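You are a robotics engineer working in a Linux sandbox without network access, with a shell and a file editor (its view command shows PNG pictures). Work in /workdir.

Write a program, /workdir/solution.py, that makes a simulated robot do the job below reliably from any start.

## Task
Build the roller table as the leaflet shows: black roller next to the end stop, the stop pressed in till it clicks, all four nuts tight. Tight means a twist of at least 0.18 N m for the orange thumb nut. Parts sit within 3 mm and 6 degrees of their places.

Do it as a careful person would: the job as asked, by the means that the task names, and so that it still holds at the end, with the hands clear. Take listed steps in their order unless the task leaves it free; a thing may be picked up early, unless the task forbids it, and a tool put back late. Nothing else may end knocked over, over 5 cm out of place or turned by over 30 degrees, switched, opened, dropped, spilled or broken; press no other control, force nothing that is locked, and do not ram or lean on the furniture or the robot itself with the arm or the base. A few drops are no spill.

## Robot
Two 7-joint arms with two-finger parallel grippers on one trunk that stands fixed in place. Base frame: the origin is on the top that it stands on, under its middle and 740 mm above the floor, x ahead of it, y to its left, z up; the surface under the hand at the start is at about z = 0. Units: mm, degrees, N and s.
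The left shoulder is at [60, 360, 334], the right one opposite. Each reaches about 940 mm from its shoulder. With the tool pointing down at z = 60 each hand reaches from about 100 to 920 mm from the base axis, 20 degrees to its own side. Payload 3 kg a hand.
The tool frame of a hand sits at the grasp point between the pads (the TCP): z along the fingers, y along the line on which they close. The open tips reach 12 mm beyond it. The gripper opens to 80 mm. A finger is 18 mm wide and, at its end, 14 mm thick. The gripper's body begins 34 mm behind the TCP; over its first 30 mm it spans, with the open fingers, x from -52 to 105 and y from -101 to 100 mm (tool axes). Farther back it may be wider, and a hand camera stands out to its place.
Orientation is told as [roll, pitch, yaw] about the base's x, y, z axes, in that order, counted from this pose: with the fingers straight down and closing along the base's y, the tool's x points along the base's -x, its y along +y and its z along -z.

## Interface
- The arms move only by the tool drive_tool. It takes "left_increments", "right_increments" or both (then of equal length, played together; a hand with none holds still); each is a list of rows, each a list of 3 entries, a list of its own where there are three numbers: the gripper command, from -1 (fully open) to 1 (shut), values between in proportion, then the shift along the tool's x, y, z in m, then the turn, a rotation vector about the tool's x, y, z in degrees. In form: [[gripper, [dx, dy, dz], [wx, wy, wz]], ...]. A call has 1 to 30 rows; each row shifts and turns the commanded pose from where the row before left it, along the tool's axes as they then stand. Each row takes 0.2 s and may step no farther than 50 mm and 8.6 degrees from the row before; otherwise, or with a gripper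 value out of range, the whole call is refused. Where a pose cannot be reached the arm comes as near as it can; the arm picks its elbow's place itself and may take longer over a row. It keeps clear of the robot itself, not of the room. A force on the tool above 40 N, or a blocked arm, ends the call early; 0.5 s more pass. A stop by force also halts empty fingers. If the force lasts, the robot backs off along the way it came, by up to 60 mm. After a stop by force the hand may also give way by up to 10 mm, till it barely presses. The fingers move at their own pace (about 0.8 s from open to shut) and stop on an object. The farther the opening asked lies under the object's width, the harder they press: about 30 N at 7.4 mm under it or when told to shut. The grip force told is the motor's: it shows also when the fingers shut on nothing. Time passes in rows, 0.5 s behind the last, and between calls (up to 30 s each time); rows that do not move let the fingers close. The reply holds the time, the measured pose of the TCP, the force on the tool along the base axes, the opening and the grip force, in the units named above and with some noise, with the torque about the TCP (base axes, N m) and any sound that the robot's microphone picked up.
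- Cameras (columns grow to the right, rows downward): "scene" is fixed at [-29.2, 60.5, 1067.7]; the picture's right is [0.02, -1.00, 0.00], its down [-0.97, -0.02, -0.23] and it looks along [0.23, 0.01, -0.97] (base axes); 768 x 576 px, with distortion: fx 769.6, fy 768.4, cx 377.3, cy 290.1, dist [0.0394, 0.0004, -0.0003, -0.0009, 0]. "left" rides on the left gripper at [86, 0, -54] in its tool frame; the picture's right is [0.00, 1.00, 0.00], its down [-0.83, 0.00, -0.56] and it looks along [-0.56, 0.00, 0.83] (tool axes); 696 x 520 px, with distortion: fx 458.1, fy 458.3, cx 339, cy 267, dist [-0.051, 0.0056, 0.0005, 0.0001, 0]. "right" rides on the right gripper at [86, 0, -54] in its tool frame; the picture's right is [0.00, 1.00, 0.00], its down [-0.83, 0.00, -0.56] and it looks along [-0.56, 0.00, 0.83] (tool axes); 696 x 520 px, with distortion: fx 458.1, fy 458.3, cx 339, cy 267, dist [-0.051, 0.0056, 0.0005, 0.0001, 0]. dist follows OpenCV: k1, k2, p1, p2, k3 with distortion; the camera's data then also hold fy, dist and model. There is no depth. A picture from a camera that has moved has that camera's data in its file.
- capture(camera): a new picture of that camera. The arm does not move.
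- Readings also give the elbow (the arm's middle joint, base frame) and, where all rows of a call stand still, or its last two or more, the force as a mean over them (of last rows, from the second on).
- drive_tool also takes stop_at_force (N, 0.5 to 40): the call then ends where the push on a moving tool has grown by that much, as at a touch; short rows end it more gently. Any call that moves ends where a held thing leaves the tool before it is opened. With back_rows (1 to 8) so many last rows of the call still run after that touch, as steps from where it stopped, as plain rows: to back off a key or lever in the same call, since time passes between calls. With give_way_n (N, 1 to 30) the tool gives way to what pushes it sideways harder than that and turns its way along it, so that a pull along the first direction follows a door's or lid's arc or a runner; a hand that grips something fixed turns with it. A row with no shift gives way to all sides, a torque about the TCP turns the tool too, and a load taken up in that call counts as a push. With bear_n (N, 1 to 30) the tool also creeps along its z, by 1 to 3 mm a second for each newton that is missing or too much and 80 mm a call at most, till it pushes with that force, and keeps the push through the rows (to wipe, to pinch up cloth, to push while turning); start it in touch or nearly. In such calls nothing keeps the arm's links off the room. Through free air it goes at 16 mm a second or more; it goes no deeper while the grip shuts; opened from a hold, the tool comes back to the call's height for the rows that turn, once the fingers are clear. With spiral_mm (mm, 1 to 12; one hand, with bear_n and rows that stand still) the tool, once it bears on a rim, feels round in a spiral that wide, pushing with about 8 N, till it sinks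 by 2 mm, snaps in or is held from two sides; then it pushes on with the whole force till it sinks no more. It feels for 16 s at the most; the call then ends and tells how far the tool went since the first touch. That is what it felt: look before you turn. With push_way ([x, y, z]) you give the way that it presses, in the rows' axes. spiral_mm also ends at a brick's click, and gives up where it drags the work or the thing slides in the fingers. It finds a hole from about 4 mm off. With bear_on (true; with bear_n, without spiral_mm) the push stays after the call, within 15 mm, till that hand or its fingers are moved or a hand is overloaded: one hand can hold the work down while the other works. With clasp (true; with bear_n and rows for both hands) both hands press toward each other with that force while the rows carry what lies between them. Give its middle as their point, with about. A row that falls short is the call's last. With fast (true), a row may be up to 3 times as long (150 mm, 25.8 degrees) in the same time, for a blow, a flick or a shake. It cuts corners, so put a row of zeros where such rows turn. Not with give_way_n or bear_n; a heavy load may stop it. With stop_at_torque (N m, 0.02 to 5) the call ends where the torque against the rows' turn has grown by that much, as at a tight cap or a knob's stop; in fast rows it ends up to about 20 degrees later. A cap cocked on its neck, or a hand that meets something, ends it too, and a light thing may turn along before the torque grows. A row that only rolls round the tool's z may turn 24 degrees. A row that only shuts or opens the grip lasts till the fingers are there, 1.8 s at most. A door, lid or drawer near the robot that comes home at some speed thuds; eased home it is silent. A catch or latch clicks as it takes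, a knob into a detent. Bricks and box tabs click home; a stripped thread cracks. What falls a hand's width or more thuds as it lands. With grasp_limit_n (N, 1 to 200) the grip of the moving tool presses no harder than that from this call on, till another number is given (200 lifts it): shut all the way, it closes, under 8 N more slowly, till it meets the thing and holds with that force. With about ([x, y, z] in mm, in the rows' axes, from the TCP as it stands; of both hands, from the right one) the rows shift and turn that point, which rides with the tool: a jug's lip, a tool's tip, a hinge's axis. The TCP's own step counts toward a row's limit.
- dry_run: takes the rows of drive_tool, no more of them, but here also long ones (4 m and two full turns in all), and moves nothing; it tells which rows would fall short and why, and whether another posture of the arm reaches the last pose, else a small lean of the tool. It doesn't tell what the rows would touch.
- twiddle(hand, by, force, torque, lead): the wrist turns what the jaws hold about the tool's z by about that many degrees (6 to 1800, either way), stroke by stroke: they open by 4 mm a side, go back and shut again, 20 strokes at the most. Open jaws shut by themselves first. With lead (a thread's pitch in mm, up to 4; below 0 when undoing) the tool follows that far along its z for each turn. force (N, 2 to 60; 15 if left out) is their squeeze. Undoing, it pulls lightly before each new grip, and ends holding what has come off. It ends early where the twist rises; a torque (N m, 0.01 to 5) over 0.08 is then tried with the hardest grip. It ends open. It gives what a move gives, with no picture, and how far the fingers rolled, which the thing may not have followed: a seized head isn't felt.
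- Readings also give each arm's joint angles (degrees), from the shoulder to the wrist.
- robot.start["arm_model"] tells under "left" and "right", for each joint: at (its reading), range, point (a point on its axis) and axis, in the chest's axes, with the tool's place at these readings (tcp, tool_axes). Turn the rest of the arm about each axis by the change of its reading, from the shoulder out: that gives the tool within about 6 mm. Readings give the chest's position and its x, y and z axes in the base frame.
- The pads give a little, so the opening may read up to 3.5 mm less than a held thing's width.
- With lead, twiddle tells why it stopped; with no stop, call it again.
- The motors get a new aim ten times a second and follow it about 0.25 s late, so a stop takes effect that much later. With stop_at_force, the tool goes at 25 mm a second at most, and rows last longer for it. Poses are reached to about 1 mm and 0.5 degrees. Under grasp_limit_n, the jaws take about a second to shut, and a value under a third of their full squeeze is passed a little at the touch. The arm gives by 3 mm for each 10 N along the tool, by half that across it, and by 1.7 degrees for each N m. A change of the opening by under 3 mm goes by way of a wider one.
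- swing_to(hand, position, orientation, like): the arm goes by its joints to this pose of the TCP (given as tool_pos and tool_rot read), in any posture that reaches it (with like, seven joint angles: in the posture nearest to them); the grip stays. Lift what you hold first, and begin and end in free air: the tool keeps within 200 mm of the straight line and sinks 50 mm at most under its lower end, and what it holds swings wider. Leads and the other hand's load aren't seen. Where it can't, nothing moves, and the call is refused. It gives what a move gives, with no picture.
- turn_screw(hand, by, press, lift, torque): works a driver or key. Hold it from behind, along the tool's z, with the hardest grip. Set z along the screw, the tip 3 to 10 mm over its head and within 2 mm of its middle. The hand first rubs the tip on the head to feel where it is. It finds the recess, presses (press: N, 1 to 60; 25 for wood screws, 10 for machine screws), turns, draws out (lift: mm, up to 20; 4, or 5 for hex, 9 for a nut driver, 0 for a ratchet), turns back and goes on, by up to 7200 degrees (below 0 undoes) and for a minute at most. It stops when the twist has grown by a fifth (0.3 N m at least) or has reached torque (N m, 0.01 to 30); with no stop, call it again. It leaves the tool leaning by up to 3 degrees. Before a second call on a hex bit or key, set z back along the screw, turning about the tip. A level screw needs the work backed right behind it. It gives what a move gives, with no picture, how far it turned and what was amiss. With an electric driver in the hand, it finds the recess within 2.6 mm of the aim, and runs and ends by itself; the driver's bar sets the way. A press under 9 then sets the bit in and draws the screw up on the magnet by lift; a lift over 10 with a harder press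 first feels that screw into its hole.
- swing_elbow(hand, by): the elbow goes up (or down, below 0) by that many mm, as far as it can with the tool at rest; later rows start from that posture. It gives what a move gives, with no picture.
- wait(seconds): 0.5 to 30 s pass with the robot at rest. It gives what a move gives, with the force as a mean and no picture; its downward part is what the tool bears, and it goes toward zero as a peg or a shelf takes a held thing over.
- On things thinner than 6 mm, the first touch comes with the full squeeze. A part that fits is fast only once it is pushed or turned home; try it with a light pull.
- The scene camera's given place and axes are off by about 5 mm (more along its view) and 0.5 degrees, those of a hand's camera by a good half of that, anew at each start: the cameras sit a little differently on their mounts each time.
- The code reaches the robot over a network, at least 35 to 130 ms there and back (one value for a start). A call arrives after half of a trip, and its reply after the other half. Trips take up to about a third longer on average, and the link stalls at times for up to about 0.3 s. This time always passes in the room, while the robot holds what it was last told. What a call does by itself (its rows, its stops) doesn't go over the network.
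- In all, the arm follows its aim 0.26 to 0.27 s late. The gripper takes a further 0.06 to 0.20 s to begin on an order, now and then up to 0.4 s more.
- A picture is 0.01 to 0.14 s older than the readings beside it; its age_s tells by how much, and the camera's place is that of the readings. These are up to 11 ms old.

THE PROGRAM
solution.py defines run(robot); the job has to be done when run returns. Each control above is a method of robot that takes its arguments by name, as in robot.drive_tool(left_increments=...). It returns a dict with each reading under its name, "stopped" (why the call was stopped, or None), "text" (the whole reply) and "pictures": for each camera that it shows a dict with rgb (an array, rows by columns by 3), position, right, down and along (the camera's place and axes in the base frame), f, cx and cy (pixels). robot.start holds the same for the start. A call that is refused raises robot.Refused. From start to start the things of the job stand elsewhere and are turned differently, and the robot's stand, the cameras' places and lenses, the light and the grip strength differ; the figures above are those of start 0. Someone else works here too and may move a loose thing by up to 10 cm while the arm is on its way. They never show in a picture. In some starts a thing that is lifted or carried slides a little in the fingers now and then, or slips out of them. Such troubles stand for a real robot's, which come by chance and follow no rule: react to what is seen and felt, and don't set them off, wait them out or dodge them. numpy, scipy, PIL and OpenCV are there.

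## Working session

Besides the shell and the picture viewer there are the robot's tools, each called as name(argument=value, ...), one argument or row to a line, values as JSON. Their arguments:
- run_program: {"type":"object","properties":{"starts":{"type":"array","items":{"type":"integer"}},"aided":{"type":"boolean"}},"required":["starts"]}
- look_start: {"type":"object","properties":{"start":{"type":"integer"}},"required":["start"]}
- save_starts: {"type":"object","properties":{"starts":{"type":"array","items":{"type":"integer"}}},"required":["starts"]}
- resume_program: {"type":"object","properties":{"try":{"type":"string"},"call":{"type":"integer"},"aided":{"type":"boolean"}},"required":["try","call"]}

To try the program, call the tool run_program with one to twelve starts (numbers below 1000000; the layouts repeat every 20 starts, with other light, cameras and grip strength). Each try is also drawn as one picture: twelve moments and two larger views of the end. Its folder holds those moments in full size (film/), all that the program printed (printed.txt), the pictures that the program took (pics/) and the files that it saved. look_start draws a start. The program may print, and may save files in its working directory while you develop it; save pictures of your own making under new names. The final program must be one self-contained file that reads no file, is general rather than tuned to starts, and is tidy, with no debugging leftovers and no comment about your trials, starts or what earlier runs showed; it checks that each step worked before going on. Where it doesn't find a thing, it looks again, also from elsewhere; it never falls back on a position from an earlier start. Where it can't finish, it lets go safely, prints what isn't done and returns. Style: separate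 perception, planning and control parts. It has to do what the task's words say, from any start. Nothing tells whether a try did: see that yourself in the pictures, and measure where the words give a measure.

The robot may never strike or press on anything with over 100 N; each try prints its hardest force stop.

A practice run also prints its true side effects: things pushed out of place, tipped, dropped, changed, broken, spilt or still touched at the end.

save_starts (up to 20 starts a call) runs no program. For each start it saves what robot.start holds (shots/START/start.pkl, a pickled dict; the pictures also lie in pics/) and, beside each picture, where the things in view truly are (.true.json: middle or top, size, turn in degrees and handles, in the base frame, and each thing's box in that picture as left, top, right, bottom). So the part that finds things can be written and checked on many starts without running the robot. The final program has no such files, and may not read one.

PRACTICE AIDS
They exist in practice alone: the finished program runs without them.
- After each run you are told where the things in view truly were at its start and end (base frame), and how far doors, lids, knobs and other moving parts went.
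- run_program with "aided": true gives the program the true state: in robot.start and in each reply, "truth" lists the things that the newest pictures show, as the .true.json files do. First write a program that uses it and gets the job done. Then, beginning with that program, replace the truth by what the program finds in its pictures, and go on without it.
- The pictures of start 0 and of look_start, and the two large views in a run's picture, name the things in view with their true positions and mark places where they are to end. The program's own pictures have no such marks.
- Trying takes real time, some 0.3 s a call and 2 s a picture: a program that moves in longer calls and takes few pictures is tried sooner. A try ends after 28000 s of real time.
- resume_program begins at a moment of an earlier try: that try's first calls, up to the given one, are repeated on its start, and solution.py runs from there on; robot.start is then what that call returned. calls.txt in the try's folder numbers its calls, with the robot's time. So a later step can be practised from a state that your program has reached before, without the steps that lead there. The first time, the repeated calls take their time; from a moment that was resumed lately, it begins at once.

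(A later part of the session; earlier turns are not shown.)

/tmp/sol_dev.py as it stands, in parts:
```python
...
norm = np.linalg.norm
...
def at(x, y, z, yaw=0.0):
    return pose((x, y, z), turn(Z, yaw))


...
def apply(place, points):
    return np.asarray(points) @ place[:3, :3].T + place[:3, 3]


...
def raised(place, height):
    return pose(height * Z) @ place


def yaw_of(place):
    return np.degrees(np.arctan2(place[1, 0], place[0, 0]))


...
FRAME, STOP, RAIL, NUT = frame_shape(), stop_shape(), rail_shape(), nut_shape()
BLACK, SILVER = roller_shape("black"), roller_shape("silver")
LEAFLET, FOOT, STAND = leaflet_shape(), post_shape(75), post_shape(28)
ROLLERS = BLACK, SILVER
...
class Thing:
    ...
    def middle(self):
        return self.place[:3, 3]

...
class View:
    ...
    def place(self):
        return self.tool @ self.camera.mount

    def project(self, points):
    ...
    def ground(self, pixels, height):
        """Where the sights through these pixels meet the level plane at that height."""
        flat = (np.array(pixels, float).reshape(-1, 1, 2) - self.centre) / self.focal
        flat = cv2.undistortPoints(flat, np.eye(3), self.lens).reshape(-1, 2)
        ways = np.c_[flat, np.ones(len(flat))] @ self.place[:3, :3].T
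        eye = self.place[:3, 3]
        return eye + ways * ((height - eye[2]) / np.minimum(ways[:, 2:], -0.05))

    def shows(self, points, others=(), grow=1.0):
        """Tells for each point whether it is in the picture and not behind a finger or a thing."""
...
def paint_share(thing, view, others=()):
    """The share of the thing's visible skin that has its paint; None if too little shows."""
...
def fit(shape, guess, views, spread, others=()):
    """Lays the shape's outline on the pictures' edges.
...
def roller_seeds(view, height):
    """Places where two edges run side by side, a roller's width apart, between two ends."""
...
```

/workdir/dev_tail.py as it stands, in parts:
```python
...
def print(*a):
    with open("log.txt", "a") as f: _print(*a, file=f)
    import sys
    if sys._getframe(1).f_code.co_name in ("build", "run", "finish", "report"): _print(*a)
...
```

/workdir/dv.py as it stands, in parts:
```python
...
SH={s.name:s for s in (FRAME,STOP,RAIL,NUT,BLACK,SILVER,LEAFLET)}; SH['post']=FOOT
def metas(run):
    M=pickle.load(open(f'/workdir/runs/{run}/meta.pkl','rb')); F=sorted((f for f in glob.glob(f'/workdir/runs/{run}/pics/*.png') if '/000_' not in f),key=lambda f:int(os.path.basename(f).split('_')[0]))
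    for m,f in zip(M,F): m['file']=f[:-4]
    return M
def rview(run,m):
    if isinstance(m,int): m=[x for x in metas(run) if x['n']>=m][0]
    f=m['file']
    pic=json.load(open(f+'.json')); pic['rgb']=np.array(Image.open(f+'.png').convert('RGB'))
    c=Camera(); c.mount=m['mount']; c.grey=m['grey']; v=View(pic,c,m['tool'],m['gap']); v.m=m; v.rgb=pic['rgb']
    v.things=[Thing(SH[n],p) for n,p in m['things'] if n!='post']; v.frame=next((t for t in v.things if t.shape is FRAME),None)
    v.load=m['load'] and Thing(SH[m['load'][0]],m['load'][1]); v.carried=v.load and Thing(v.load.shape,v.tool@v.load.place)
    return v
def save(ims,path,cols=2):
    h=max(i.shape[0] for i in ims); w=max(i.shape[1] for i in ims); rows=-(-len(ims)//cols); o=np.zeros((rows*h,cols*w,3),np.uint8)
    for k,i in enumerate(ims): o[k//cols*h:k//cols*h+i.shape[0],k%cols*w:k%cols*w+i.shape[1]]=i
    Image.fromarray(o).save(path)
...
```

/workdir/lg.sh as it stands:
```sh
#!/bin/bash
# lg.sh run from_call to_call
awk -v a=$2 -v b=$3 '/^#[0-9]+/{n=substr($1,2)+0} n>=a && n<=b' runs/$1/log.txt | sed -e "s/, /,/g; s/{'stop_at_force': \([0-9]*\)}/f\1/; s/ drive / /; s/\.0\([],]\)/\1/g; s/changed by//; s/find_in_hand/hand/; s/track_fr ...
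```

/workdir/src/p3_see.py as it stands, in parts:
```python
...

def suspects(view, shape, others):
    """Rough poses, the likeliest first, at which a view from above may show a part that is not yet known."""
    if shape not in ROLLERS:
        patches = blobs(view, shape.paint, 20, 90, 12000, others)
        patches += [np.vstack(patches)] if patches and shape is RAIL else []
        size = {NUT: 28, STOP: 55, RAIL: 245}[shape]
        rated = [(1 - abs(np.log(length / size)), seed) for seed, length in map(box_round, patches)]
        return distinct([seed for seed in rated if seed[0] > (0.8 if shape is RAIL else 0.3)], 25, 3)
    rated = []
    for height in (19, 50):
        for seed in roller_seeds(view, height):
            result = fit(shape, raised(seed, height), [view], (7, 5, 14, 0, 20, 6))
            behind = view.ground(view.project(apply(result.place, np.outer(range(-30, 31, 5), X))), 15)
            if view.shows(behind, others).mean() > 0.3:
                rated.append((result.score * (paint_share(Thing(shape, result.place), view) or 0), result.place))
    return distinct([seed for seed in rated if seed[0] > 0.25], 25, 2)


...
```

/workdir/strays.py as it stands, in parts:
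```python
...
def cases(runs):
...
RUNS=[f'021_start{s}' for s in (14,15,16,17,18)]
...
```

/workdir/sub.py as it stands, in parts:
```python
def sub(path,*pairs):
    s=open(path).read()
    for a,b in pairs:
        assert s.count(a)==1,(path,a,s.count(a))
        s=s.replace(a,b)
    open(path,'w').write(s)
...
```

View /tmp/o.png

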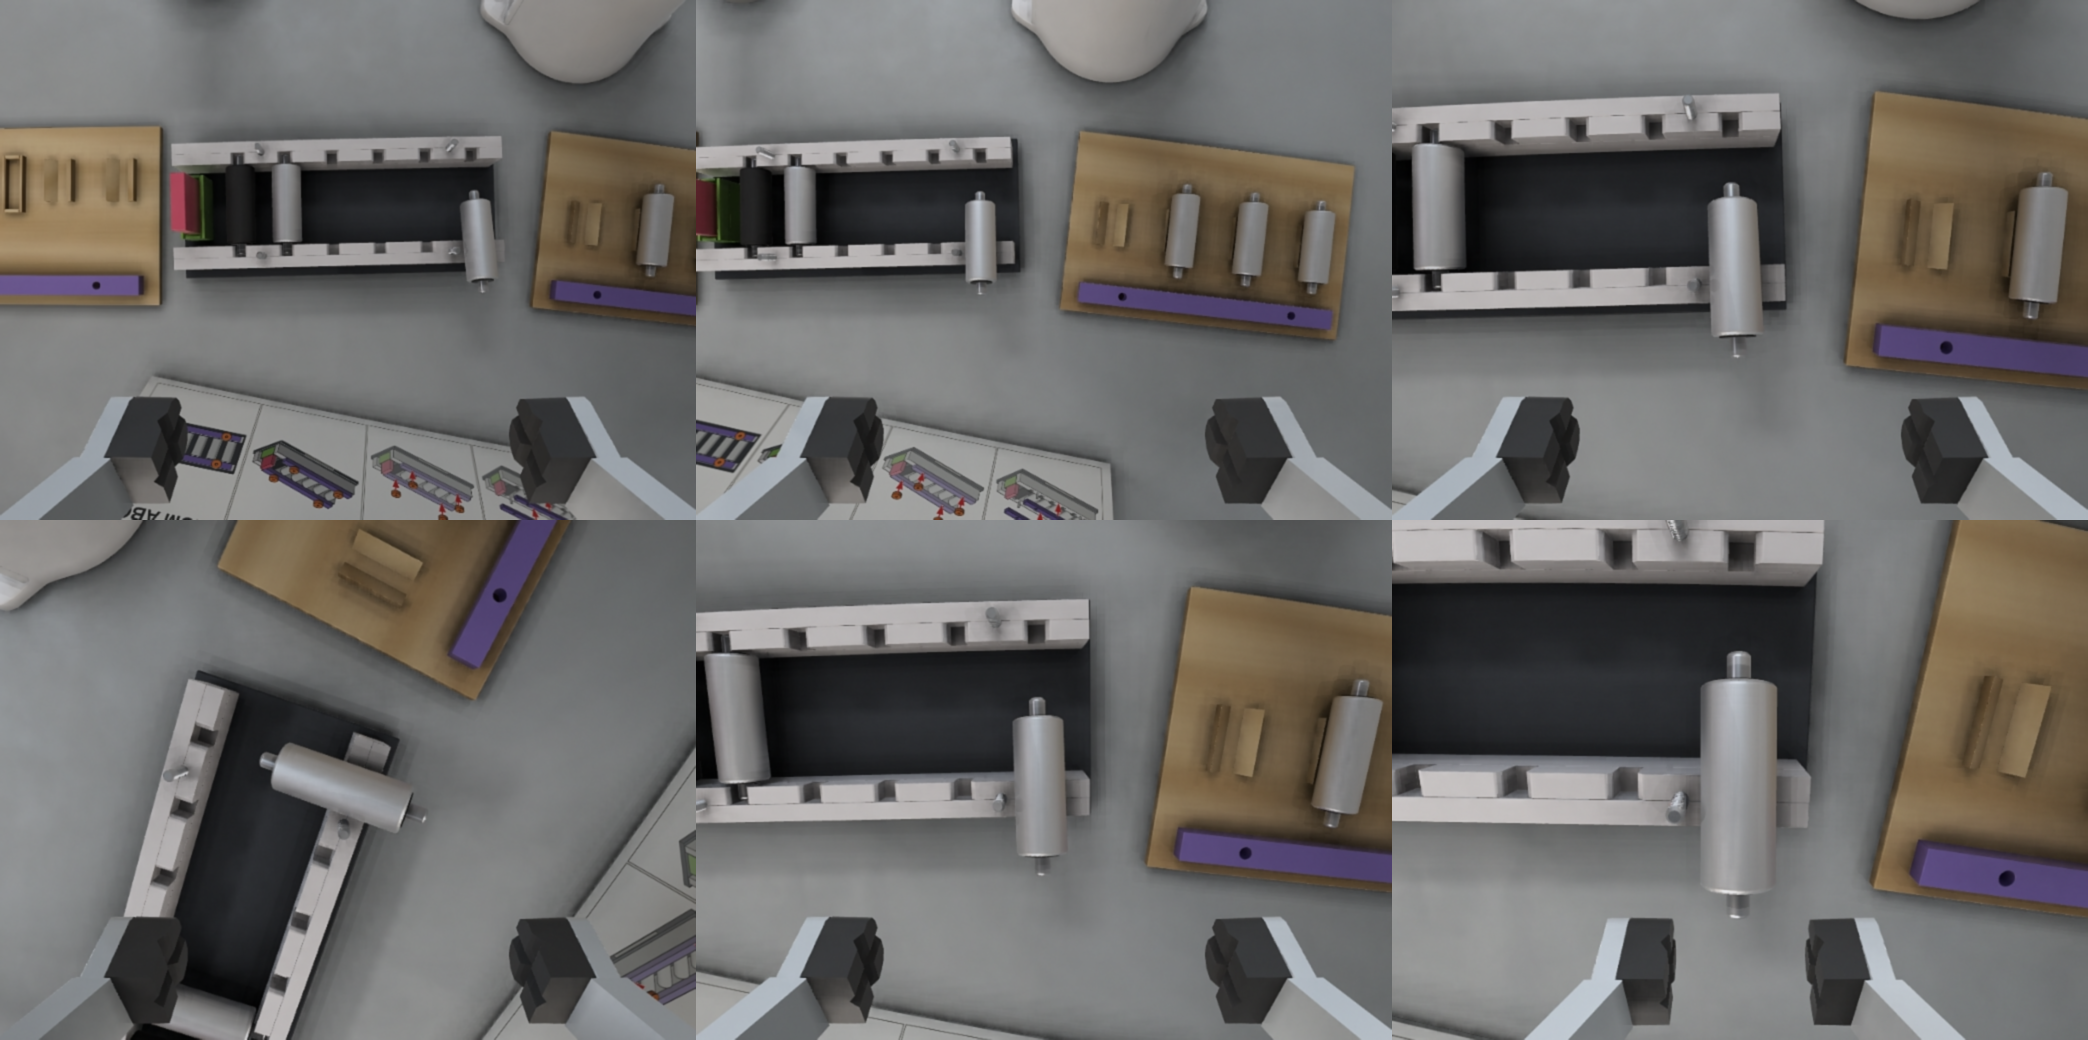

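```bash
cd /workdir && cat sus_dev.py strays.py tstray.py sub.py; ls /tmp/stray*.pkl | wc -l
```

```text
from strays import *
import time
C = cases(RUNS); sel = [int(a) for a in sys.argv[2:]] or range(int(sys.argv[1]), len(C), 2)
for i in sel:
    c = C[i]; ov = rview(c['run'], c['over']); V = [rview(c['run'], m) for m in c['near']]; kind = SH[c['name']]; t0 = time.time()
    V = V + [ov] * (len(V) < 3)
    others = [t for t in ov.things if t.shape in (FRAME, LEAFLET) or abs(t.middle[2] - 8 - t.shape.rest) < .01]
    others += [Thing(SH[C[j]['name']], pickle.load(open(f'/tmp/stray{j}.pkl', 'rb'))) for j in range(i) if C[j]['run'] == c['run']]
    S = suspects(ov, kind, others); px = ov.project(c['centre'][None])[0]
    d = [round(norm(ov.project(s[None, :3, 3])[0] - px)) for s in S]
    k = next((j for j, x in enumerate(d) if x < 25), None)
    if k is None: print(i, kind.name, 'NO SUSPECT', d); continue
    t = find_stray(kind, S[k], ov.place[:3, 3], V, others)
    err = t and np.round(apply(t.place, (0, 0, -2.5 * (kind is NUT))) - c['centre'], 1)
    print(i, kind.name[:6], d, err, t and np.round(t.place[2, :3], 2), round(time.time() - t0), 'BAD' * int(t is None or norm(err) > 2.5), flush=True)
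from dv import *
def cases(runs):
    out=[]
    for run in runs:
        for m in metas(run):
            t=m.get('tag')
            if not t: continue
            if t[0]=='over': out.append(dict(run=run,name=t[1],centre=np.array(t[2],float),yaw=t[3],over=m,near=[]))
            else: out[-1]['near'].append(m)
    return [c for c in out if c['near']]
RUNS=[f'021_start{s}' for s in (14,15,16,17,18)]
if __name__=='__main__':
    C=cases(RUNS); ims=[]
    for i,c in enumerate(C):
        v=rview(c['run'],c['near'][min(1,len(c['near'])-1)]); p=v.project(c['centre'][None])[0].astype(int); r=150 if c['name']=='rail' else 110 if 'roller' in c['name'] else 70
        im=cv2.copyMakeBorder(np.clip(v.image,0,255).astype(np.uint8),200,200,200,200,cv2.BORDER_CONSTANT)[p[1]+200-r:p[1]+200+r,p[0]+200-r:p[0]+200+r]
        im=cv2.resize(im,(190,190),interpolation=cv2.INTER_AREA); cv2.putText(im,f'{i} {len(c["near"])}',(2,14),0,.5,(255,255,0)); ims.append(im)
    save(ims,'/tmp/a.png',8)
"""offline: plan the recovery of each recorded stray on its own"""
from tplan import *
from strays import cases, RUNS
def scene_for(s):
    class R: start=pickle.load(open(f'shots/{s}/start.pkl','rb'))
    b=Builder(R); layout(s,b); sc=b.scene; parts=sc.loose; sc.loose=[]
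    sol_dev.find_parts=lambda v,shape,o:[p for p in parts if p.shape is shape]
    sc.add_parts(None); return b
def hname(h): return next(f"{i}"+"t"*(x is not h) for i,x in enumerate(HOLDS[h.shape.kind]) if x is h or h.cost==2.5 and x.shape is h.shape and x.tips+1.5==h.tips)
def workable(b,trs,base):
    pl=b.planner
    for k,tr in enumerate(trs[:12]):
        part,side,h,grasp=tr.part,tr.side,tr.hold,tr.grasp; home=base@tr.seat@tr.grip
        load=np.vstack([PALM,finger_points(h.shape.width),Thing(h.shape,inv(tr.grip)).points])
        if pl.route(side,lookout(*PARKS[side]),backed(grasp,STANDOFF),np.vstack([PALM,finger_points(h.opening)])) and pl.route(side,raised(grasp,LIFT),raised(home,INSERTIONS[part.shape].entry+9),load,part):
            e=lambda T:np.round(Rotation.from_matrix(T[:3,:3]@DOWN).as_euler('xyz',degrees=True)).astype(int).tolist()
            tr.text=f"{side[0]} h{hname(h)} c{tr.cost:.1f} {e(grasp)}>{e(home)[:2]}@{np.round(home[:2,3]).astype(int).tolist()}"+f' #{k}'*bool(k); return tr
def solve(b,part,seat):
    sc,pl,out=b.scene,b.planner,[]
    for _ in range(5):
        tr=workable(b,pl.to_seat(part,seat.place),sc.frame.place)
        if tr: return out+['DIRECT '+tr.text],tr
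        tr=next(filter(None,(workable(b,t,TABLE) for t in pl.relays(part,seat.place))),None)
        if not tr: return out+['FAIL'],None
        out.append(tr.text); P=tr.seat@inv(tr.hold.shape.lean); sh=part.shape
        if sh is RAIL: P=at(P[0,3]-15*(abs(P[2,2])<.5),P[1,3],P[2,3]-3*(abs(P[2,2])<.5),yaw_of(P))
        if sh is NUT: P=at(*P[:3,3]) if P[2,2]>.7 else at(*P[:3,3],np.degrees(np.arctan2(P[1,2],P[0,2])))@spin(Y,90)
        part.place=max((P@l for l in sh.likes),key=lambda p:p[2,2]-abs(p[2,1]))
    return out+['LOOP'],None
def advance(b,kind,n=0):
    """build everything before the n-th seat of that kind; returns that seat, with one part of the kind taken away"""
    sc=b.scene; seat=[s for s in sc.seats if s.shape is kind][n]
    for s in sc.seats:
        sc.loose.remove(min(sc.parts(s.shape),key=lambda p:norm(p.middle-(sc.frame.place@s.place)[:3,3])))
        if s is seat: return seat
        s.part=Thing(s.shape,sc.frame.place@s.place); s.fast=True
if __name__=='__main__':
    C=cases(RUNS)
    for i in [int(a) for a in sys.argv[2:]] or range(int(sys.argv[1]),len(C),2):
        c=C[i]; kind=SH[c['name']]; b=scene_for(int(c['run'][-2:])); t0=time.time(); seat=advance(b,kind)
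        b.scene.frame.place=rview(c['run'],c['over']).frame.place
        P=pickle.load(open(f'/tmp/stray{i}.pkl','rb')); turns=kind.likes if kind.round is None else [spin(kind.round,a) for a in range(360)]
        part=Thing(kind,max((P@t for t in turns),key=lambda p:p[2,2]-abs(p[2,1])),True)
        if kind is NUT and clearance(part.middle[None],[b.scene.frame])<40 or kind is RAIL and part.middle[2]>30 or clearance(part.points,b.scene.things())<-3: print(i,'skip'); continue
        b.scene.loose=[p for p in b.scene.loose if norm(p.middle-part.middle)>100 or i not in (8,31,10,12)]
        b.scene.loose.append(part); up=np.round(part.place[2,:3],2)
        print(i,kind.name[:6],up,' | '.join(solve(b,part,seat)[0]),f'{time.time()-t0:.0f}s',flush=True)
def sub(path,*pairs):
    s=open(path).read()
    for a,b in pairs:
        assert s.count(a)==1,(path,a,s.count(a))
        s=s.replace(a,b)
    open(path,'w').write(s)
def between(path,a,b,new):
    s=open(path).read(); i=s.index(a); j=s.index(b,i) if b else len(s)
    open(path,'w').write(s[:i]+new+s[j:])
43
```

```bash
cd /workdir && cat > sus2.py <<'E'
from strays import *
C = cases(RUNS); L=[]
for i,c in enumerate(C):
    if 'roller' in c['name']:
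        ov = rview(c['run'], c['over'])
        others = [t for t in ov.things if t.shape in (FRAME, LEAFLET) or abs(t.middle[2] - 8 - t.shape.rest) < .01]
        others += [Thing(SH[C[j]['name']], pickle.load(open(f'/tmp/stray{j}.pkl', 'rb'))) for j in range(i) if C[j]['run'] == c['run']]
        L.append((str(i),ov,SH[c['name']],others,c['centre']))
for n in (161,183,185,199,205,221,233,235,239):
    v=rview('023_start15',n); L.append((f'15.{n}',v,SILVER,v.things,np.array([289,244,61.])))
for m in metas('023_start14'):
    if abs(m['tool'][2,3]-340)<2 and m['n']>150 and len(L)<34:
        v=rview('023_start14',m); L.append((f'14.{m["n"]}',v,SILVER,v.things,np.array([-186,224,-700.])))
if __name__=='__main__':
  for name,view,shape,others,c in L[int(sys.argv[1])::2]:
    px=view.project(c[None])[0]; out=[]
    for height in (19,50):
        for seed in roller_seeds(view,height):
            r=fit(shape,raised(seed,height),[view],(7,5,14,0,20,6)); ps=paint_share(Thing(shape,r.place),view) or 0
            behind=view.ground(view.project(apply(r.place,np.outer(range(-30,31,5),X))),15)
            d=norm(view.project(r.place[None,:3,3])[0]-px)
            known=min([norm(view.project(r.place[None,:3,3])[0]-view.project(t.middle[None])[0]) for t in others if t.shape in ROLLERS],default=999)
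            if known>20 and r.score*ps>.2: out.append((r.score*ps,d<25,view.shows(behind,others).mean(),r.count,r.place[:3,3]))
    out.sort(key=lambda o:-o[0]); T=[o for o in out if o[1]][:1]; F=[o for o in out if not o[1]][:3]
    f=lambda o:f'{o[0]:.2f}/{o[2]:.1f}/{o[3]}'
    print(name,shape.name[:3],'TRUE',*map(f,T),'| false',*[f(o)+'@%d,%d'%tuple(o[4][:2]) for o in F],flush=True)
E
(python sus2.py 0 > /tmp/s0 & python sus2.py 1 > /tmp/s1; wait); cat /tmp/s0 /tmp/s1
```

```text
1 bla TRUE 0.32/1.0/131 | false 0.29/1.0/159@425,91 0.20/0.4/155@319,41
9 bla TRUE 0.66/0.6/128 | false
11 sil TRUE 0.84/1.0/133 | false 0.70/1.0/154@214,287 0.60/0.0/129@216,164 0.59/0.0/130@215,203
19 bla TRUE 0.72/1.0/127 | false 0.30/0.0/159@476,-18 0.29/0.0/115@508,98 0.28/0.0/130@485,-41
21 sil TRUE 0.47/1.0/155 | false 0.70/0.0/129@356,227 0.69/0.0/130@262,239 0.64/0.0/156@336,63
28 bla TRUE 0.60/1.0/130 | false 0.56/1.0/130@260,48 0.56/0.9/130@261,59 0.41/1.0/134@287,486
30 sil TRUE 0.65/0.5/133 | false 0.68/0.0/127@226,94 0.66/0.0/129@230,131 0.53/0.0/130@239,171
36 sil TRUE 0.69/1.0/131 | false 0.69/0.0/128@235,213 0.64/0.0/130@234,95 0.63/0.0/129@235,134
15.161 sil TRUE 0.71/0.1/151 | false 0.64/0.0/132@219,121 0.62/0.0/129@216,160 0.61/0.0/109@428,29
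15.185 sil TRUE 0.63/0.2/154 | false 0.58/0.0/128@201,233 0.50/0.0/129@214,203 0.47/0.0/143@491,195
15.205 sil TRUE 0.79/0.3/156 | false 0.58/0.0/71@504,315 0.57/0.0/17@514,313 0.52/0.0/145@218,211
15.233 sil TRUE 0.82/0.2/157 | false 0.55/0.0/158@531,324 0.53/0.0/129@224,161 0.50/0.0/96@630,56
15.239 sil TRUE 0.51/0.1/129 | false 0.70/0.0/134@217,159 0.66/0.0/81@428,29 0.59/0.0/131@218,121
14.172 sil TRUE | false 0.63/0.0/128@319,131 0.63/0.0/130@313,209 0.58/0.0/129@316,169
14.209 sil TRUE | false 0.63/0.0/128@232,205 0.59/0.0/46@453,48 0.53/0.0/157@237,127
14.236 sil TRUE | false 0.60/0.0/114@572,400 0.53/0.0/114@586,391 0.48/0.0/39@550,267
14.256 sil TRUE | false 0.67/0.0/28@470,406 0.53/0.0/129@232,202 0.52/0.0/130@235,163
2 sil TRUE 0.87/1.0/128 | false 0.66/0.4/45@465,37 0.59/0.4/47@473,21 0.53/0.0/143@236,127
10 sil TRUE 0.76/1.0/154 | false 0.66/0.0/54@449,106 0.58/0.0/154@218,173 0.57/0.0/151@220,136
12 sil TRUE 0.43/0.6/131 | false 0.80/1.0/132@258,58 0.63/0.0/131@219,81 0.61/0.0/128@216,121
20 sil TRUE 0.72/1.0/133 | false 0.65/0.0/129@263,246 0.64/0.0/130@353,191 0.59/0.0/130@254,170
22 sil TRUE 0.70/1.0/133 | false 0.58/0.0/131@240,24 0.54/0.0/131@253,127 0.52/0.0/159@261,205
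29 sil TRUE 0.87/1.0/128 | false 0.69/0.0/131@243,245 0.64/0.0/157@226,126 0.64/0.0/155@226,126
35 bla TRUE 0.52/0.3/157 | false 0.22/0.1/133@273,11 0.20/0.6/155@241,54
37 sil TRUE 0.48/1.0/131 | false 0.64/0.0/128@232,135 0.62/0.0/132@234,176 0.57/0.0/130@236,215
15.183 sil TRUE 0.84/0.2/157 | false 0.52/0.0/129@222,201 0.52/0.0/128@201,240 0.51/0.0/130@600,225
15.199 sil TRUE 0.55/0.2/154 | false 0.61/0.0/130@302,166 0.57/0.0/149@210,4 0.55/0.0/159@303,123
15.221 sil TRUE 0.76/0.2/155 | false 0.60/0.0/132@202,233 0.58/0.0/129@216,205 0.56/0.0/129@201,188
15.235 sil TRUE 0.59/0.2/156 | false 0.57/0.0/152@302,123 0.56/0.0/130@302,197 0.55/0.0/157@305,78
14.159 sil TRUE | false 0.60/0.0/129@229,203 0.60/0.0/132@237,85 0.57/0.0/129@227,204
14.184 sil TRUE 0.35/0.0/158 | false 0.53/0.0/154@559,235 0.52/0.0/128@209,242 0.52/0.0/156@565,240
14.225 sil TRUE | false 0.54/0.0/62@457,200 0.52/0.0/63@447,305 0.52/0.0/154@234,209
14.239 sil TRUE | false 0.64/0.0/129@233,128 0.55/0.0/130@234,96 0.54/0.0/155@228,175
```

```bash
cd /workdir && cp -r src src_023 && python - <<'E'
from sub import *
sub('src/p3_see.py',
("""            behind = view.ground(view.project(apply(result.place, np.outer(range(-30, 31, 5), X))), 15)
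            if view.shows(behind, others).mean() > 0.3:
""","""            if not lookalike(view, result.place, others):
"""),
('''def suspects(view, shape, others):''','''def lookalike(view, place, others):
    """Tells whether a seeming roller is but the leaflet's print, or a known thing that runs the same way."""
    behind, shown = view.ground(view.project(apply(place, np.outer(range(-30, 31, 5), X))), 15), True
    for thing in others:
        if thing.shape in (LEAFLET, FOOT) or abs(thing.place[:3, 0] @ place[:3, 0]) > 0.85:
            shown &= view.shows(behind, [thing], -5 if thing.shape in ROLLERS else 2)
    return np.mean(shown) < 0.5


def suspects(view, shape, others):'''))
E
cat > sus3.py <<'E'
from sus2 import *
for name,view,shape,others,c in L[int(sys.argv[1])::2]:
    px=view.project(c[None])[0]
    others=others+[Thing(FOOT,at(60,s*360,0)) for s in (1,-1)]
    S=suspects(view,shape,others)
    print(name,shape.name[:3],*['TRUE' if norm(view.project(s[None,:3,3])[0]-px)<25 else '%d,%d,%d/%d'%(*s[:3,3],yaw_of(s)) for s in S],flush=True)
E
(python sus3.py 0 > /tmp/s0 & python sus3.py 1 > /tmp/s1; wait); cat /tmp/s0 /tmp/s1 | paste - - -
```

```text
1 bla TRUE 425,91,62/83	9 bla	11 sil 214,287,7/0 224,283,36/1
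19 bla TRUE	21 sil TRUE 255,165,40/88	28 bla 260,48,28/171 261,59,56/170
30 sil TRUE 264,4,59/173	36 sil TRUE TRUE	15.161 sil TRUE TRUE
15.185 sil TRUE 214,280,59/92	15.205 sil TRUE TRUE	15.233 sil TRUE TRUE
15.239 sil TRUE TRUE	14.172 sil	14.209 sil 222,279,25/95
14.236 sil	14.256 sil 271,272,74/-1	2 sil TRUE 464,208,20/61
10 sil TRUE 245,340,67/84	12 sil 258,58,25/138 TRUE	20 sil TRUE
22 sil	29 sil TRUE TRUE	35 bla TRUE
37 sil TRUE 274,140,10/154	15.183 sil TRUE TRUE	15.199 sil TRUE 204,282,25/89
15.221 sil TRUE TRUE	15.235 sil TRUE TRUE	14.159 sil 270,286,27/2
14.184 sil	14.225 sil 224,286,31/95	14.239 sil 270,295,12/0 270,261,58/1
```

```bash
cd /workdir && cat > /tmp/v.py <<'E'
import sys; sys.argv=['x']
from sus2 import *
ims=[]
for name,view,shape,others,c in L:
    if name in ('9','11','22','28','14.159','14.209'):
        im=np.clip(view.image,0,255).astype(np.uint8).copy(); cv2.circle(im,tuple(view.project(c[None])[0].astype(int).tolist()),8,(255,0,0),2); cv2.putText(im,name,(5,25),0,.8,(255,255,0)); ims.append(im[:400])
save(ims,'/tmp/o.png',3)
E
PYTHONPATH=$PYTHONPATH:/workdir python /tmp/v.py
```

```text
Traceback (most recent call last):
  File "/tmp/v.py", line 2, in <module>
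    from sus2 import *
  File "/tmp/sus2.py", line 3, in <module>
    C = cases(RUNS); sel = [int(a) for a in sys.argv[2:]] or range(int(sys.argv[1]), len(C), 2)
                                                                       ~~~~~~~~^^^
IndexError: list index out of range
```

View /tmp/o.png

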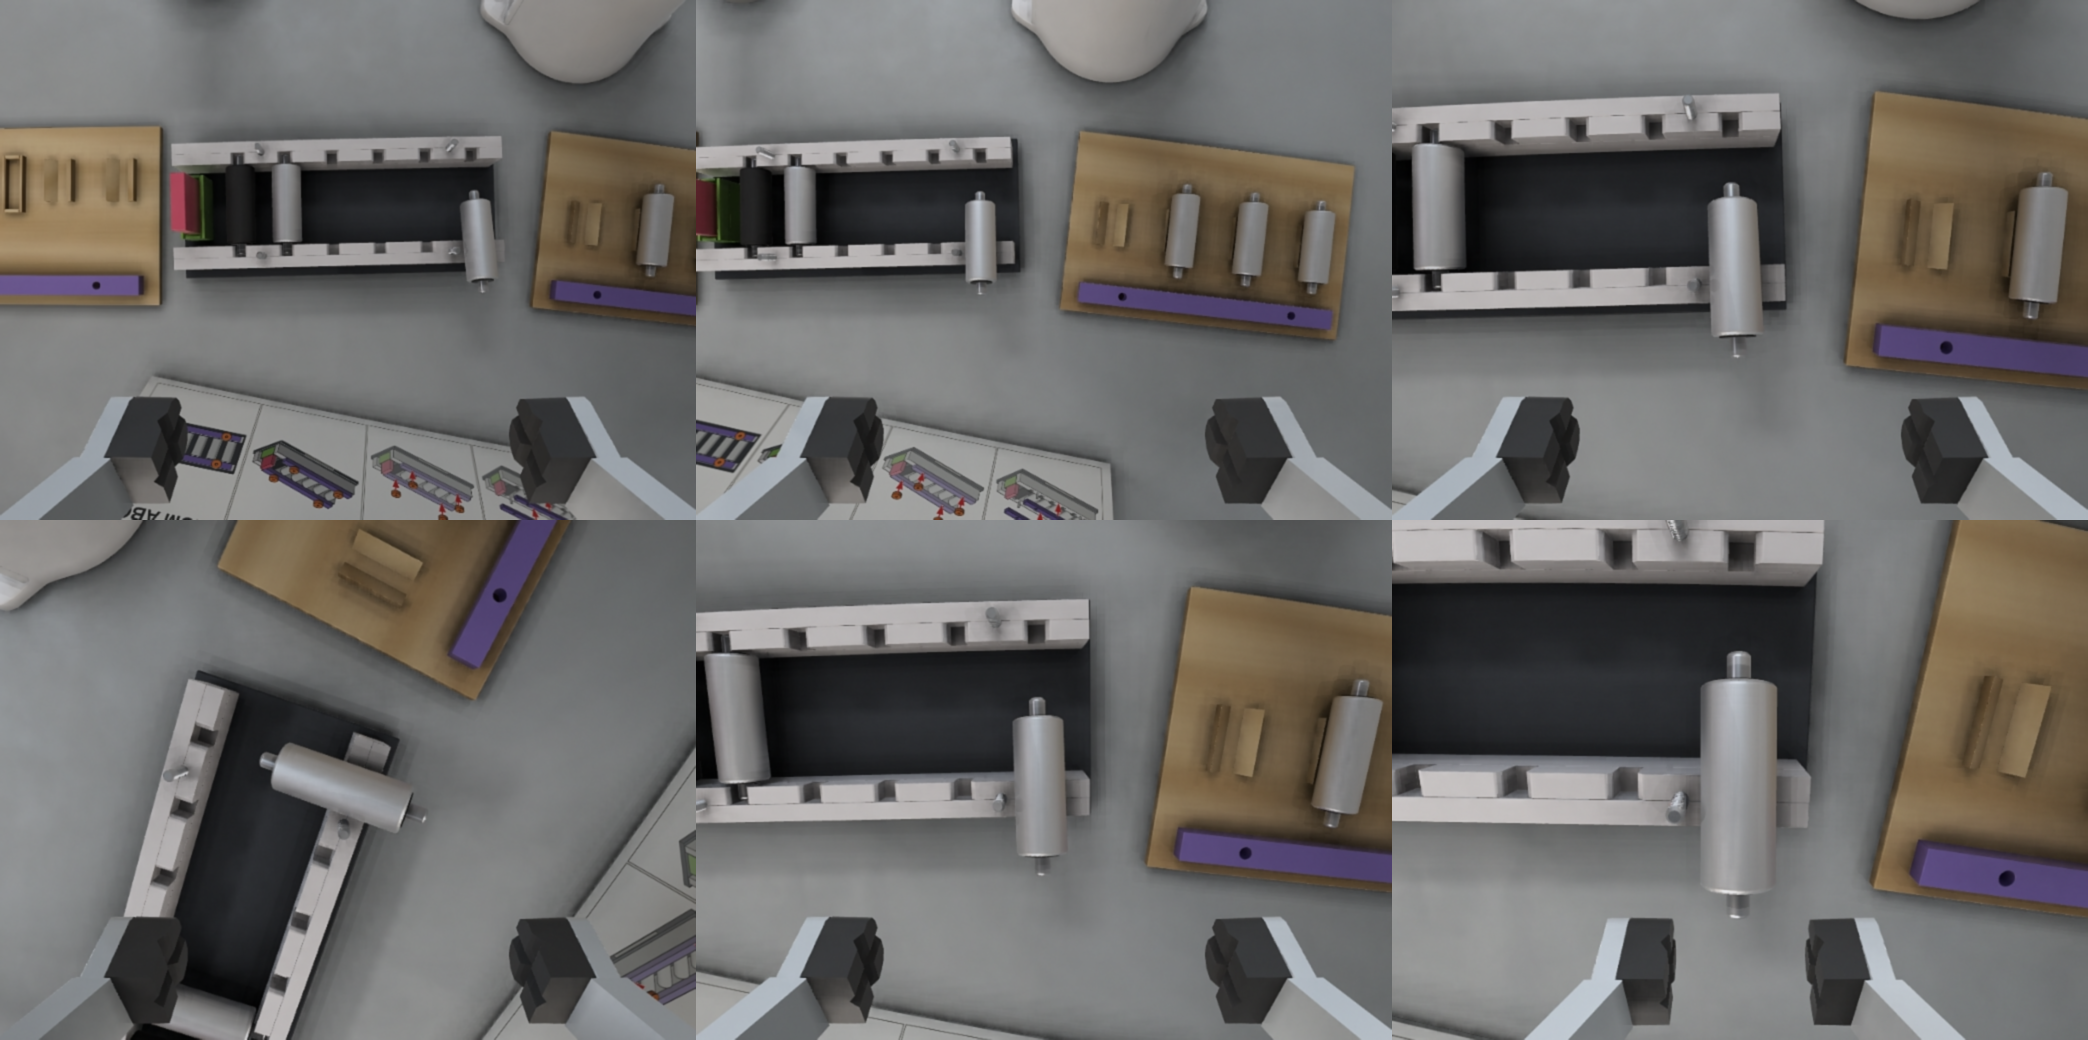

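```bash
cd /workdir && rm -f /tmp/sus2.py /tmp/o.png && cp /tmp/v.py v.py && python v.py && echo ok
```

```text
ok
```

View /tmp/o.png

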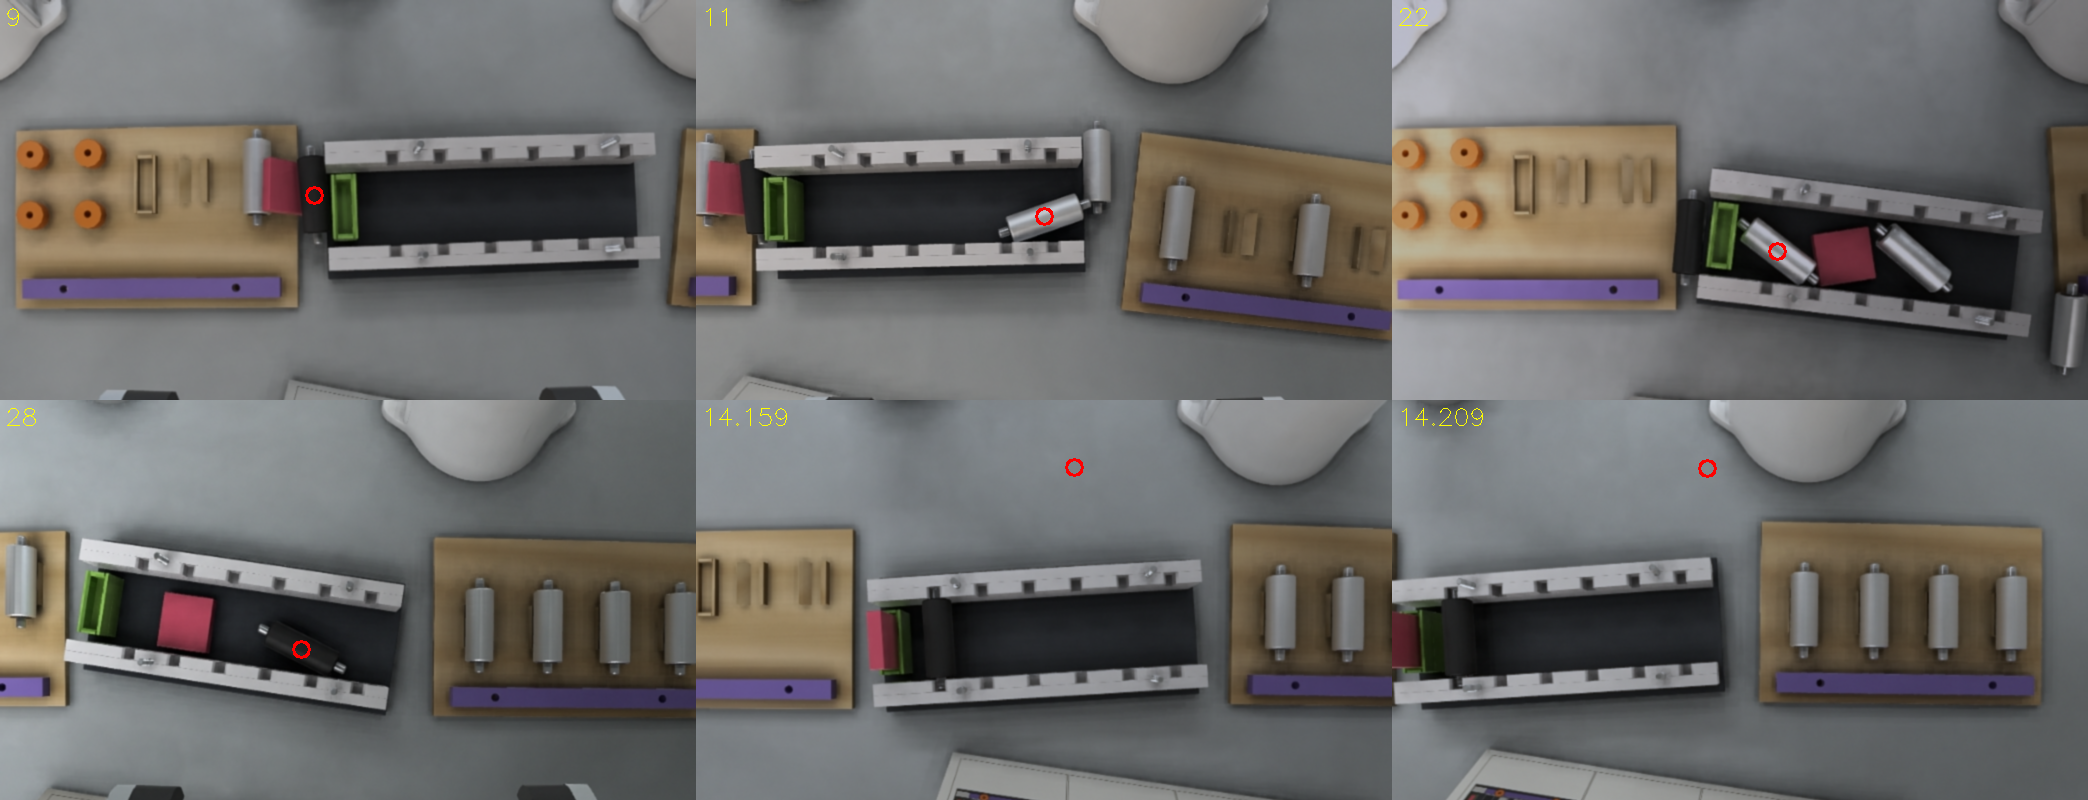

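```bash
cd /workdir && python - <<'E'
from sub import *
sub('src/p3_see.py',
("""-5 if thing.shape in ROLLERS else 2)
    return np.mean(shown) < 0.5""","""-5 if thing.shape in ROLLERS else 0.9)
    return np.mean(shown) < 0.35"""))
E
(python sus3.py 0 > /tmp/s0 & python sus3.py 1 > /tmp/s1; wait); cat /tmp/s0 /tmp/s1 | paste - - -; ./lg.sh 023_start14 36 70 190;  grep -c "pop" runs/020*/log.txt
```

```text
1 bla TRUE 425,91,62/83	9 bla TRUE	11 sil TRUE 214,287,7/0
19 bla TRUE	21 sil TRUE 255,165,40/88	28 bla TRUE 260,48,28/171
30 sil TRUE 343,272,12/87	36 sil TRUE TRUE	15.161 sil TRUE TRUE
15.185 sil TRUE 214,280,59/92	15.205 sil TRUE TRUE	15.233 sil TRUE TRUE
15.239 sil TRUE TRUE	14.172 sil 312,269,46/89 50,278,29/169	14.209 sil 222,279,25/95 316,277,54/93
14.236 sil	14.256 sil 221,273,22/98 271,272,74/-1	2 sil TRUE 465,37,56/144
10 sil TRUE 213,272,52/93	12 sil 258,58,25/138 TRUE	20 sil TRUE 265,277,1/86
22 sil TRUE	29 sil TRUE 248,278,20/82	35 bla TRUE
37 sil TRUE 325,282,40/87	15.183 sil TRUE TRUE	15.199 sil TRUE 51,277,37/167
15.221 sil TRUE TRUE	15.235 sil TRUE TRUE	14.159 sil 220,276,14/99 270,286,27/2
14.184 sil	14.225 sil 224,286,31/95	14.239 sil 270,295,12/0 270,261,58/1
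#36 79.4 r1  [235,-182.1,52.6] [0,25.1,-0.1] F [-0.1,0.6,-0.6] T 0.01 gap 11.7 q [18,167,13]  
#37 80.6 r3  [234.9,-180.9,64.4] [0,25,-0.1] F [-0.4,0.7,0] T 0.02 gap 11.7 q [18,168,14]  
== insert
#38 82.2 r5  [279.2,-56.5,98.9] [-0.3,25,2.1] F [-0.1,0.3,-0.3] T 0.0 gap 19.5 q [22,148,28]  
#39 83.2 r1  [279.6,-56.9,98.7] [-0.1,25.1,2.1] F [-0.5,-0.8,-0.5] T 0.01 gap 0.2 q [22,148,28]  
DROP end stop 3 8 [280,-57,99]
#40 84.2 r2  [279.6,-56.9,98.8] [-0.1,25.1,2.1] F [0.3,-0.5,-0.4] T -0.03 gap 0.2 q [22,148,28]  
end stop: the end stop slipped out of the fingers
== recover
#41 85.5 r1  [279.6,-56.9,98.7] [-0.1,25.1,2.1] F [-0.6,0.1,0.8] T 0.0 gap 3.7 q [22,148,28]  
#42 87.5 r7  [291.7,-58.8,137.7] [-0.1,25,2.2] F [-0.1,-0.7,-0.2] T 0.01 gap 3.7 q [21,147,28]  
#43 88.5 r2  [291.2,-56.4,137.6] [-0.1,25,2.2] F [0.6,0.4,0.6] T 0.0 gap 3.7 q [21,147,28]  
#44 91.2 r10  [349.6,-20.8,340.9] [0,34,0] F [0.7,-0.1,0.1] T 0.03 gap 79.6 q [18,119,34]  
#45 look
   fit frame [-0.17,-0.3,0,0,0,0.06] 0.81 566
   fit refit rail [-0.05,0.21,-0,0,-0,-0.06] 0.83 154
   fit refit nut [-0.11,0.12,-0,0,-0,0] 0.94 96
   fit refit nut [0.19,0.03,-0,-0,-0,0] 0.97 96
   fit refit nut [-0.08,0.03,-0,-0,0,0] 0.91 96
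   fit refit nut [-0.16,-0,-0,0,-0,0] 0.94 95
   fit refit black [-0.09,0.26,-0,0,0,0.46] 0.75 155
   fit refit silver [-0.07,-0.19,-0,0,-0,0.48] 0.83 155
== inspect
#46 95.8 r18  [379.8,-540.2,338.6] [0.1,34.2,-0.1] F [0.1,-0.7,0.4] T -0.02 gap 79.6 q [-14,129,-18]  
#47 101.6 l25  [296.7,-120.9,146.1] [-0.1,33.9,-0.2] F [-0.7,0.1,0.2] T 0.02 gap 79.9 q [29,116,45]  
#48 look
#49 105.3 l15  [250.7,-94.6,151.6] [-0.2,5.2,-70.1] F [-0.2,-0.6,0.5] T -0.01 gap 79.9 q [35,135,5]  
#50 107.2 swing l0  [250.8,-94.7,151.4] [-0.4,5.2,-70.1] F [0.2,0.7,-0.4] T 0.01 gap 79.9 q [-1,135,-3]  
#51 108.1 l2  [248.8,-95.3,151.4] [0.1,5.1,-70.1] F [0,0,0.7] T -0.04 gap 79.9 q [-1,135,-2]  
#52 look
#53 111.3 l12  [232.5,-119.8,151] [-0.2,5,0] F [0.3,0.7,0.2] T 0.01 gap 79.9 q [-3,134,62]  
#54 look
#55 115.4 l17  [264.9,-101.4,152.5] [-0.1,24.9,70.1] F [0.1,1,-0.1] T 0.02 gap 79.9 q [1,142,84]  
#56 look
   stray end stop [258,-120,20] -> ([262.9,-113.4,33],[-0,0,1],2) 4
   scene fra:277,148,0/-86 lea:418,260,0/-98 rai:329,-175,14/90 nut:205,-285,18/45 nut:205,-231,18/180 nut:261,-285,18/64 nut:261,-230,18/5 bla:230,-135,21/0 sil:230,-75,21/0 rai:324,449,14/
== build_in end stop
#57 dry every row is in reach
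   plan (0,'left',0,[263,-113,33],[0,0,17],[0,0,0],[142,0,55],0,(12,5),[0,0,2]) 10
#58 126.4 l19  [263.2,-113.9,98.4] [0.1,-0.2,1.7] F [0.8,0.3,-0.5] T -0.04 gap 35.8 q [-8,134,65]  
#59 look
   fit refit end stop [0.38,-0.14,-0,0,-0,-0.14] 0.95 74
#60 129.7 l13 f6 [262.7,-112.7,50] [0.1,-0.2,1.7] F [-0.4,-0.3,-0.3] T 0.0 gap 35.8 q [-6,133,64]  
#61 130.9 l1  [262.8,-112.7,50] [0.1,-0.2,1.7] F [0.1,0.5,0.9] T -0.01 gap 11.4 q [-6,133,64]  
#62 132.1 l3  [262.9,-113.7,61.7] [0.1,-0.2,1.7] F [-0.3,0.4,-0.4] T -0.01 gap 11.4 q [-7,134,64]  
== insert
#63 134.2 l7  [285.5,4,94.2] [0.3,-0.2,3.8] F [0.6,0,-1.2] T -0.01 gap 11.4 q [-11,152,59]  
#64 look
   fit hand end stop [-0.34,-0.16,0,-0,0,0.2] 0.66 46
   fit frame [0.46,0.3,0,0,-0,-0.05] 0.95 231
#65 135.6 l3  [287,6.5,91.7] [-0.2,-0.3,3.3] F [-0.2,0.2,-0.3] T -0.01 gap 11.5 q [-11,152,57]  
#66 136.6 l2  [287,6.6,89.6] [-0.2,-0.3,3.3] F [0,-0.5,0] T -0.01 gap 11.5 q [-10,152,57]  
#67 140.7 l23 f5 [286.4,5.7,72.1] [-0.1,-0.2,3.3] F [-0.5,-2,-1] T 0.03 gap 11.5 q [-12,152,54] row 17: touch ['heard: snap']
   height 0.12
#68 142.3 l5 {'bear_n': 6} [286.4,5.7,72.1] [-0.2,-0.2,3.3] F [-1.1,-1.5,5.1] T 0.0 gap 11.5 q [-12,152,54]  
#69 143.7 l1  [286.4,5.7,72] [-0.2,-0.2,3.3] F [-0.8,-0.9,-0.4] T -0.01 gap 21.6 q [-12,152,54]  
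#70 145.9 l8  [285.8,6,111.2] [-0.2,-0.2,3.3] F [0.7,0.1,0.5] T 0.02 gap 21.6 q [-14,153,59]  
runs/020_start10/log.txt:0
runs/020_start11/log.txt:0
runs/020_start12/log.txt:0
runs/020_start13/log.txt:0
runs/020_start6/log.txt:0
runs/020_start7/log.txt:0
runs/020_start8/log.txt:2
runs/020_start9/log.txt:0
```

```bash
cd /workdir && for r in 023_start14 020_start8; do grep -n -B7 -A4 "pop" runs/$r/log.txt | sed -e "s/, /,/g; s/ drive / /" | cut -c1-215; echo; done; grep -h "spiral" runs/023_start15/log.txt | head -1 | cut -c150-600
```

```text
189-   fit track_frame frame [-0.13,-0.36,-0.0,-0.0,0.0,0.02] 0.88 155
190-#131 288.8 r3  [301.1,50.2,77.6] [-8.4,11.1,1.6] F [-0.1,-0.1,0.2] T 0.03 gap 23.8 q [25.0,132.0,61.0]  
191-#132 289.8 r2  [301.1,49.9,74.7] [-8.0,11.3,1.7] F [-0.3,0.0,-0.6] T -0.02 gap 23.8 q [25.0,132.0,61.0]  
192-#133 293.8 r29 {'stop_at_force': 3} [301.0,50.7,59.3] [-8.0,11.3,1.7] F [0.6,-0.7,-0.8] T 0.0 gap 24.1 q [24.0,132.0,62.0] row 17 (right): touch 
193-   height 8.18
194-#134 297.1 r5 {'bear_n': 4,'spiral_mm': 3.5} [300.3,49.8,51.1] [-8.0,10.6,2.1] F [0.2,0.3,0.8] T -0.05 gap 24.0 q [24.0,132.0,62.0] row 5 (right): it sank and bears again,or is held from two sides ['the right to
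195-   height -0.23
196:#135 298.5 r1  [300.3,49.8,51.1] [-8.0,10.6,2.1] F [-0.9,-0.5,-0.1] T 0.02 gap 28.9 q [23.0,132.0,62.0]  ['heard: pop']
197-#136 300.6 r8  [305.7,55.0,91.7] [-8.0,10.6,2.1] F [-0.7,-0.2,-0.9] T 0.0 gap 28.9 q [26.0,132.0,60.0]  
198-#137 look
199-   fit track_frame frame [0.13,0.31,-0.0,-0.0,0.0,-0.04] 0.97 212
200-   fit check_seat black roller [-1.12,-0.21,-0.0,0.0,0.0,0.0] 0.9 99

91-#68 look
92-   fit find_in_hand black roller [0.29,-0.07,-0.51,0.0,-1.68,-0.15] 0.6 86
93-   fit track_frame frame [-0.01,0.04,0.0,-0.0,-0.0,-0.0] 0.84 143
94-#69 137.0 r3  [276.5,51.7,75.8] [-11.9,11.4,-16.1] F [0.3,0.1,-1.2] T -0.01 gap 23.8 q [26.0,134.0,76.0]  
95-#70 138.0 r2  [276.7,51.6,74.1] [-12.0,11.4,-16.1] F [-0.3,0.2,-0.3] T 0.02 gap 23.8 q [26.0,133.0,76.0]  
96-#71 143.5 r29 {'stop_at_force': 3} [276.5,51.0,51.0] [-12.6,11.7,-16.2] F [-0.1,1.0,0.4] T 0.01 gap 23.8 q [25.0,132.0,77.0] row 25 (right): touch 
97-   height 0.66
98:#72 144.7 r1  [276.5,50.0,51.0] [-12.6,11.7,-16.2] F [0.9,0.0,-0.2] T -0.01 gap 28.6 q [25.0,133.0,77.0]  ['heard: pop']
99-#73 146.9 r8  [283.0,57.6,91.0] [-12.6,11.7,-16.2] F [0.4,0.1,-0.6] T -0.01 gap 28.6 q [27.0,132.0,76.0]  
100-#74 look
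101-   fit track_frame frame [0.13,0.12,0.0,-0.0,-0.0,-0.03] 0.9 172
102-   fit check_seat black roller [-0.99,-0.36,-0.0,0.0,0.0,0.0] 0.92 96
--
106-#77 152.3 r2  [265.7,8.8,114.6] [0.0,29.9,-13.8] F [-0.3,0.2,0.0] T 0.03 gap 35.8 q [2.0,142.0,36.0]  
107-#78 look
108-   fit track_frame frame [0.06,0.01,0.0,0.0,-0.0,0.03] 0.92 182
109-   fit check_seat end stop [-0.35,0.02,-0.0,0.0,0.0,-0.0] 0.98 60
110-#79 153.7 r1  [265.7,8.8,114.5] [0.0,29.9,-13.8] F [0.4,0.1,0.3] T -0.03 gap 0.0 q [2.0,142.0,36.0]  
111-#80 154.9 r3  [266.6,8.7,102.4] [0.0,29.9,-13.9] F [-0.8,0.0,0.9] T 0.03 gap 0.0 q [2.0,142.0,35.0]  
112-#81 157.5 r18 {'stop_at_force': 5} [266.0,7.5,95.2] [0.0,29.9,-13.8] F [0.0,0.4,0.7] T -0.04 gap 0.0 q [3.0,142.0,34.0] row 10 (right): touch ['heard: snap']
113:#82 159.1 r5 {'bear_n': 6} [266.8,7.7,94.9] [0.0,30.0,-13.8] F [-1.1,-0.8,3.4] T 0.02 gap 0.0 q [3.0,142.0,34.0]  ['heard: pop']
114-#83 160.7 r5  [266.7,6.9,124.4] [0.0,29.9,-13.9] F [0.6,0.3,0.0] T 0.04 gap 0.0 q [2.0,143.0,37.0]  
115-== press_in end stop
116-#84 162.2 r4  [265.4,8.1,114.7] [0.0,29.9,-13.8] F [0.3,-0.3,-0.6] T -0.02 gap 36.1 q [3.0,142.0,36.0]  
117-#85 look

 (right): it sank and bears again, or is held from two sides ['the right tool went since the first touch: [-0.1, -0.5, -0.8]', 'heard: snap']
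```

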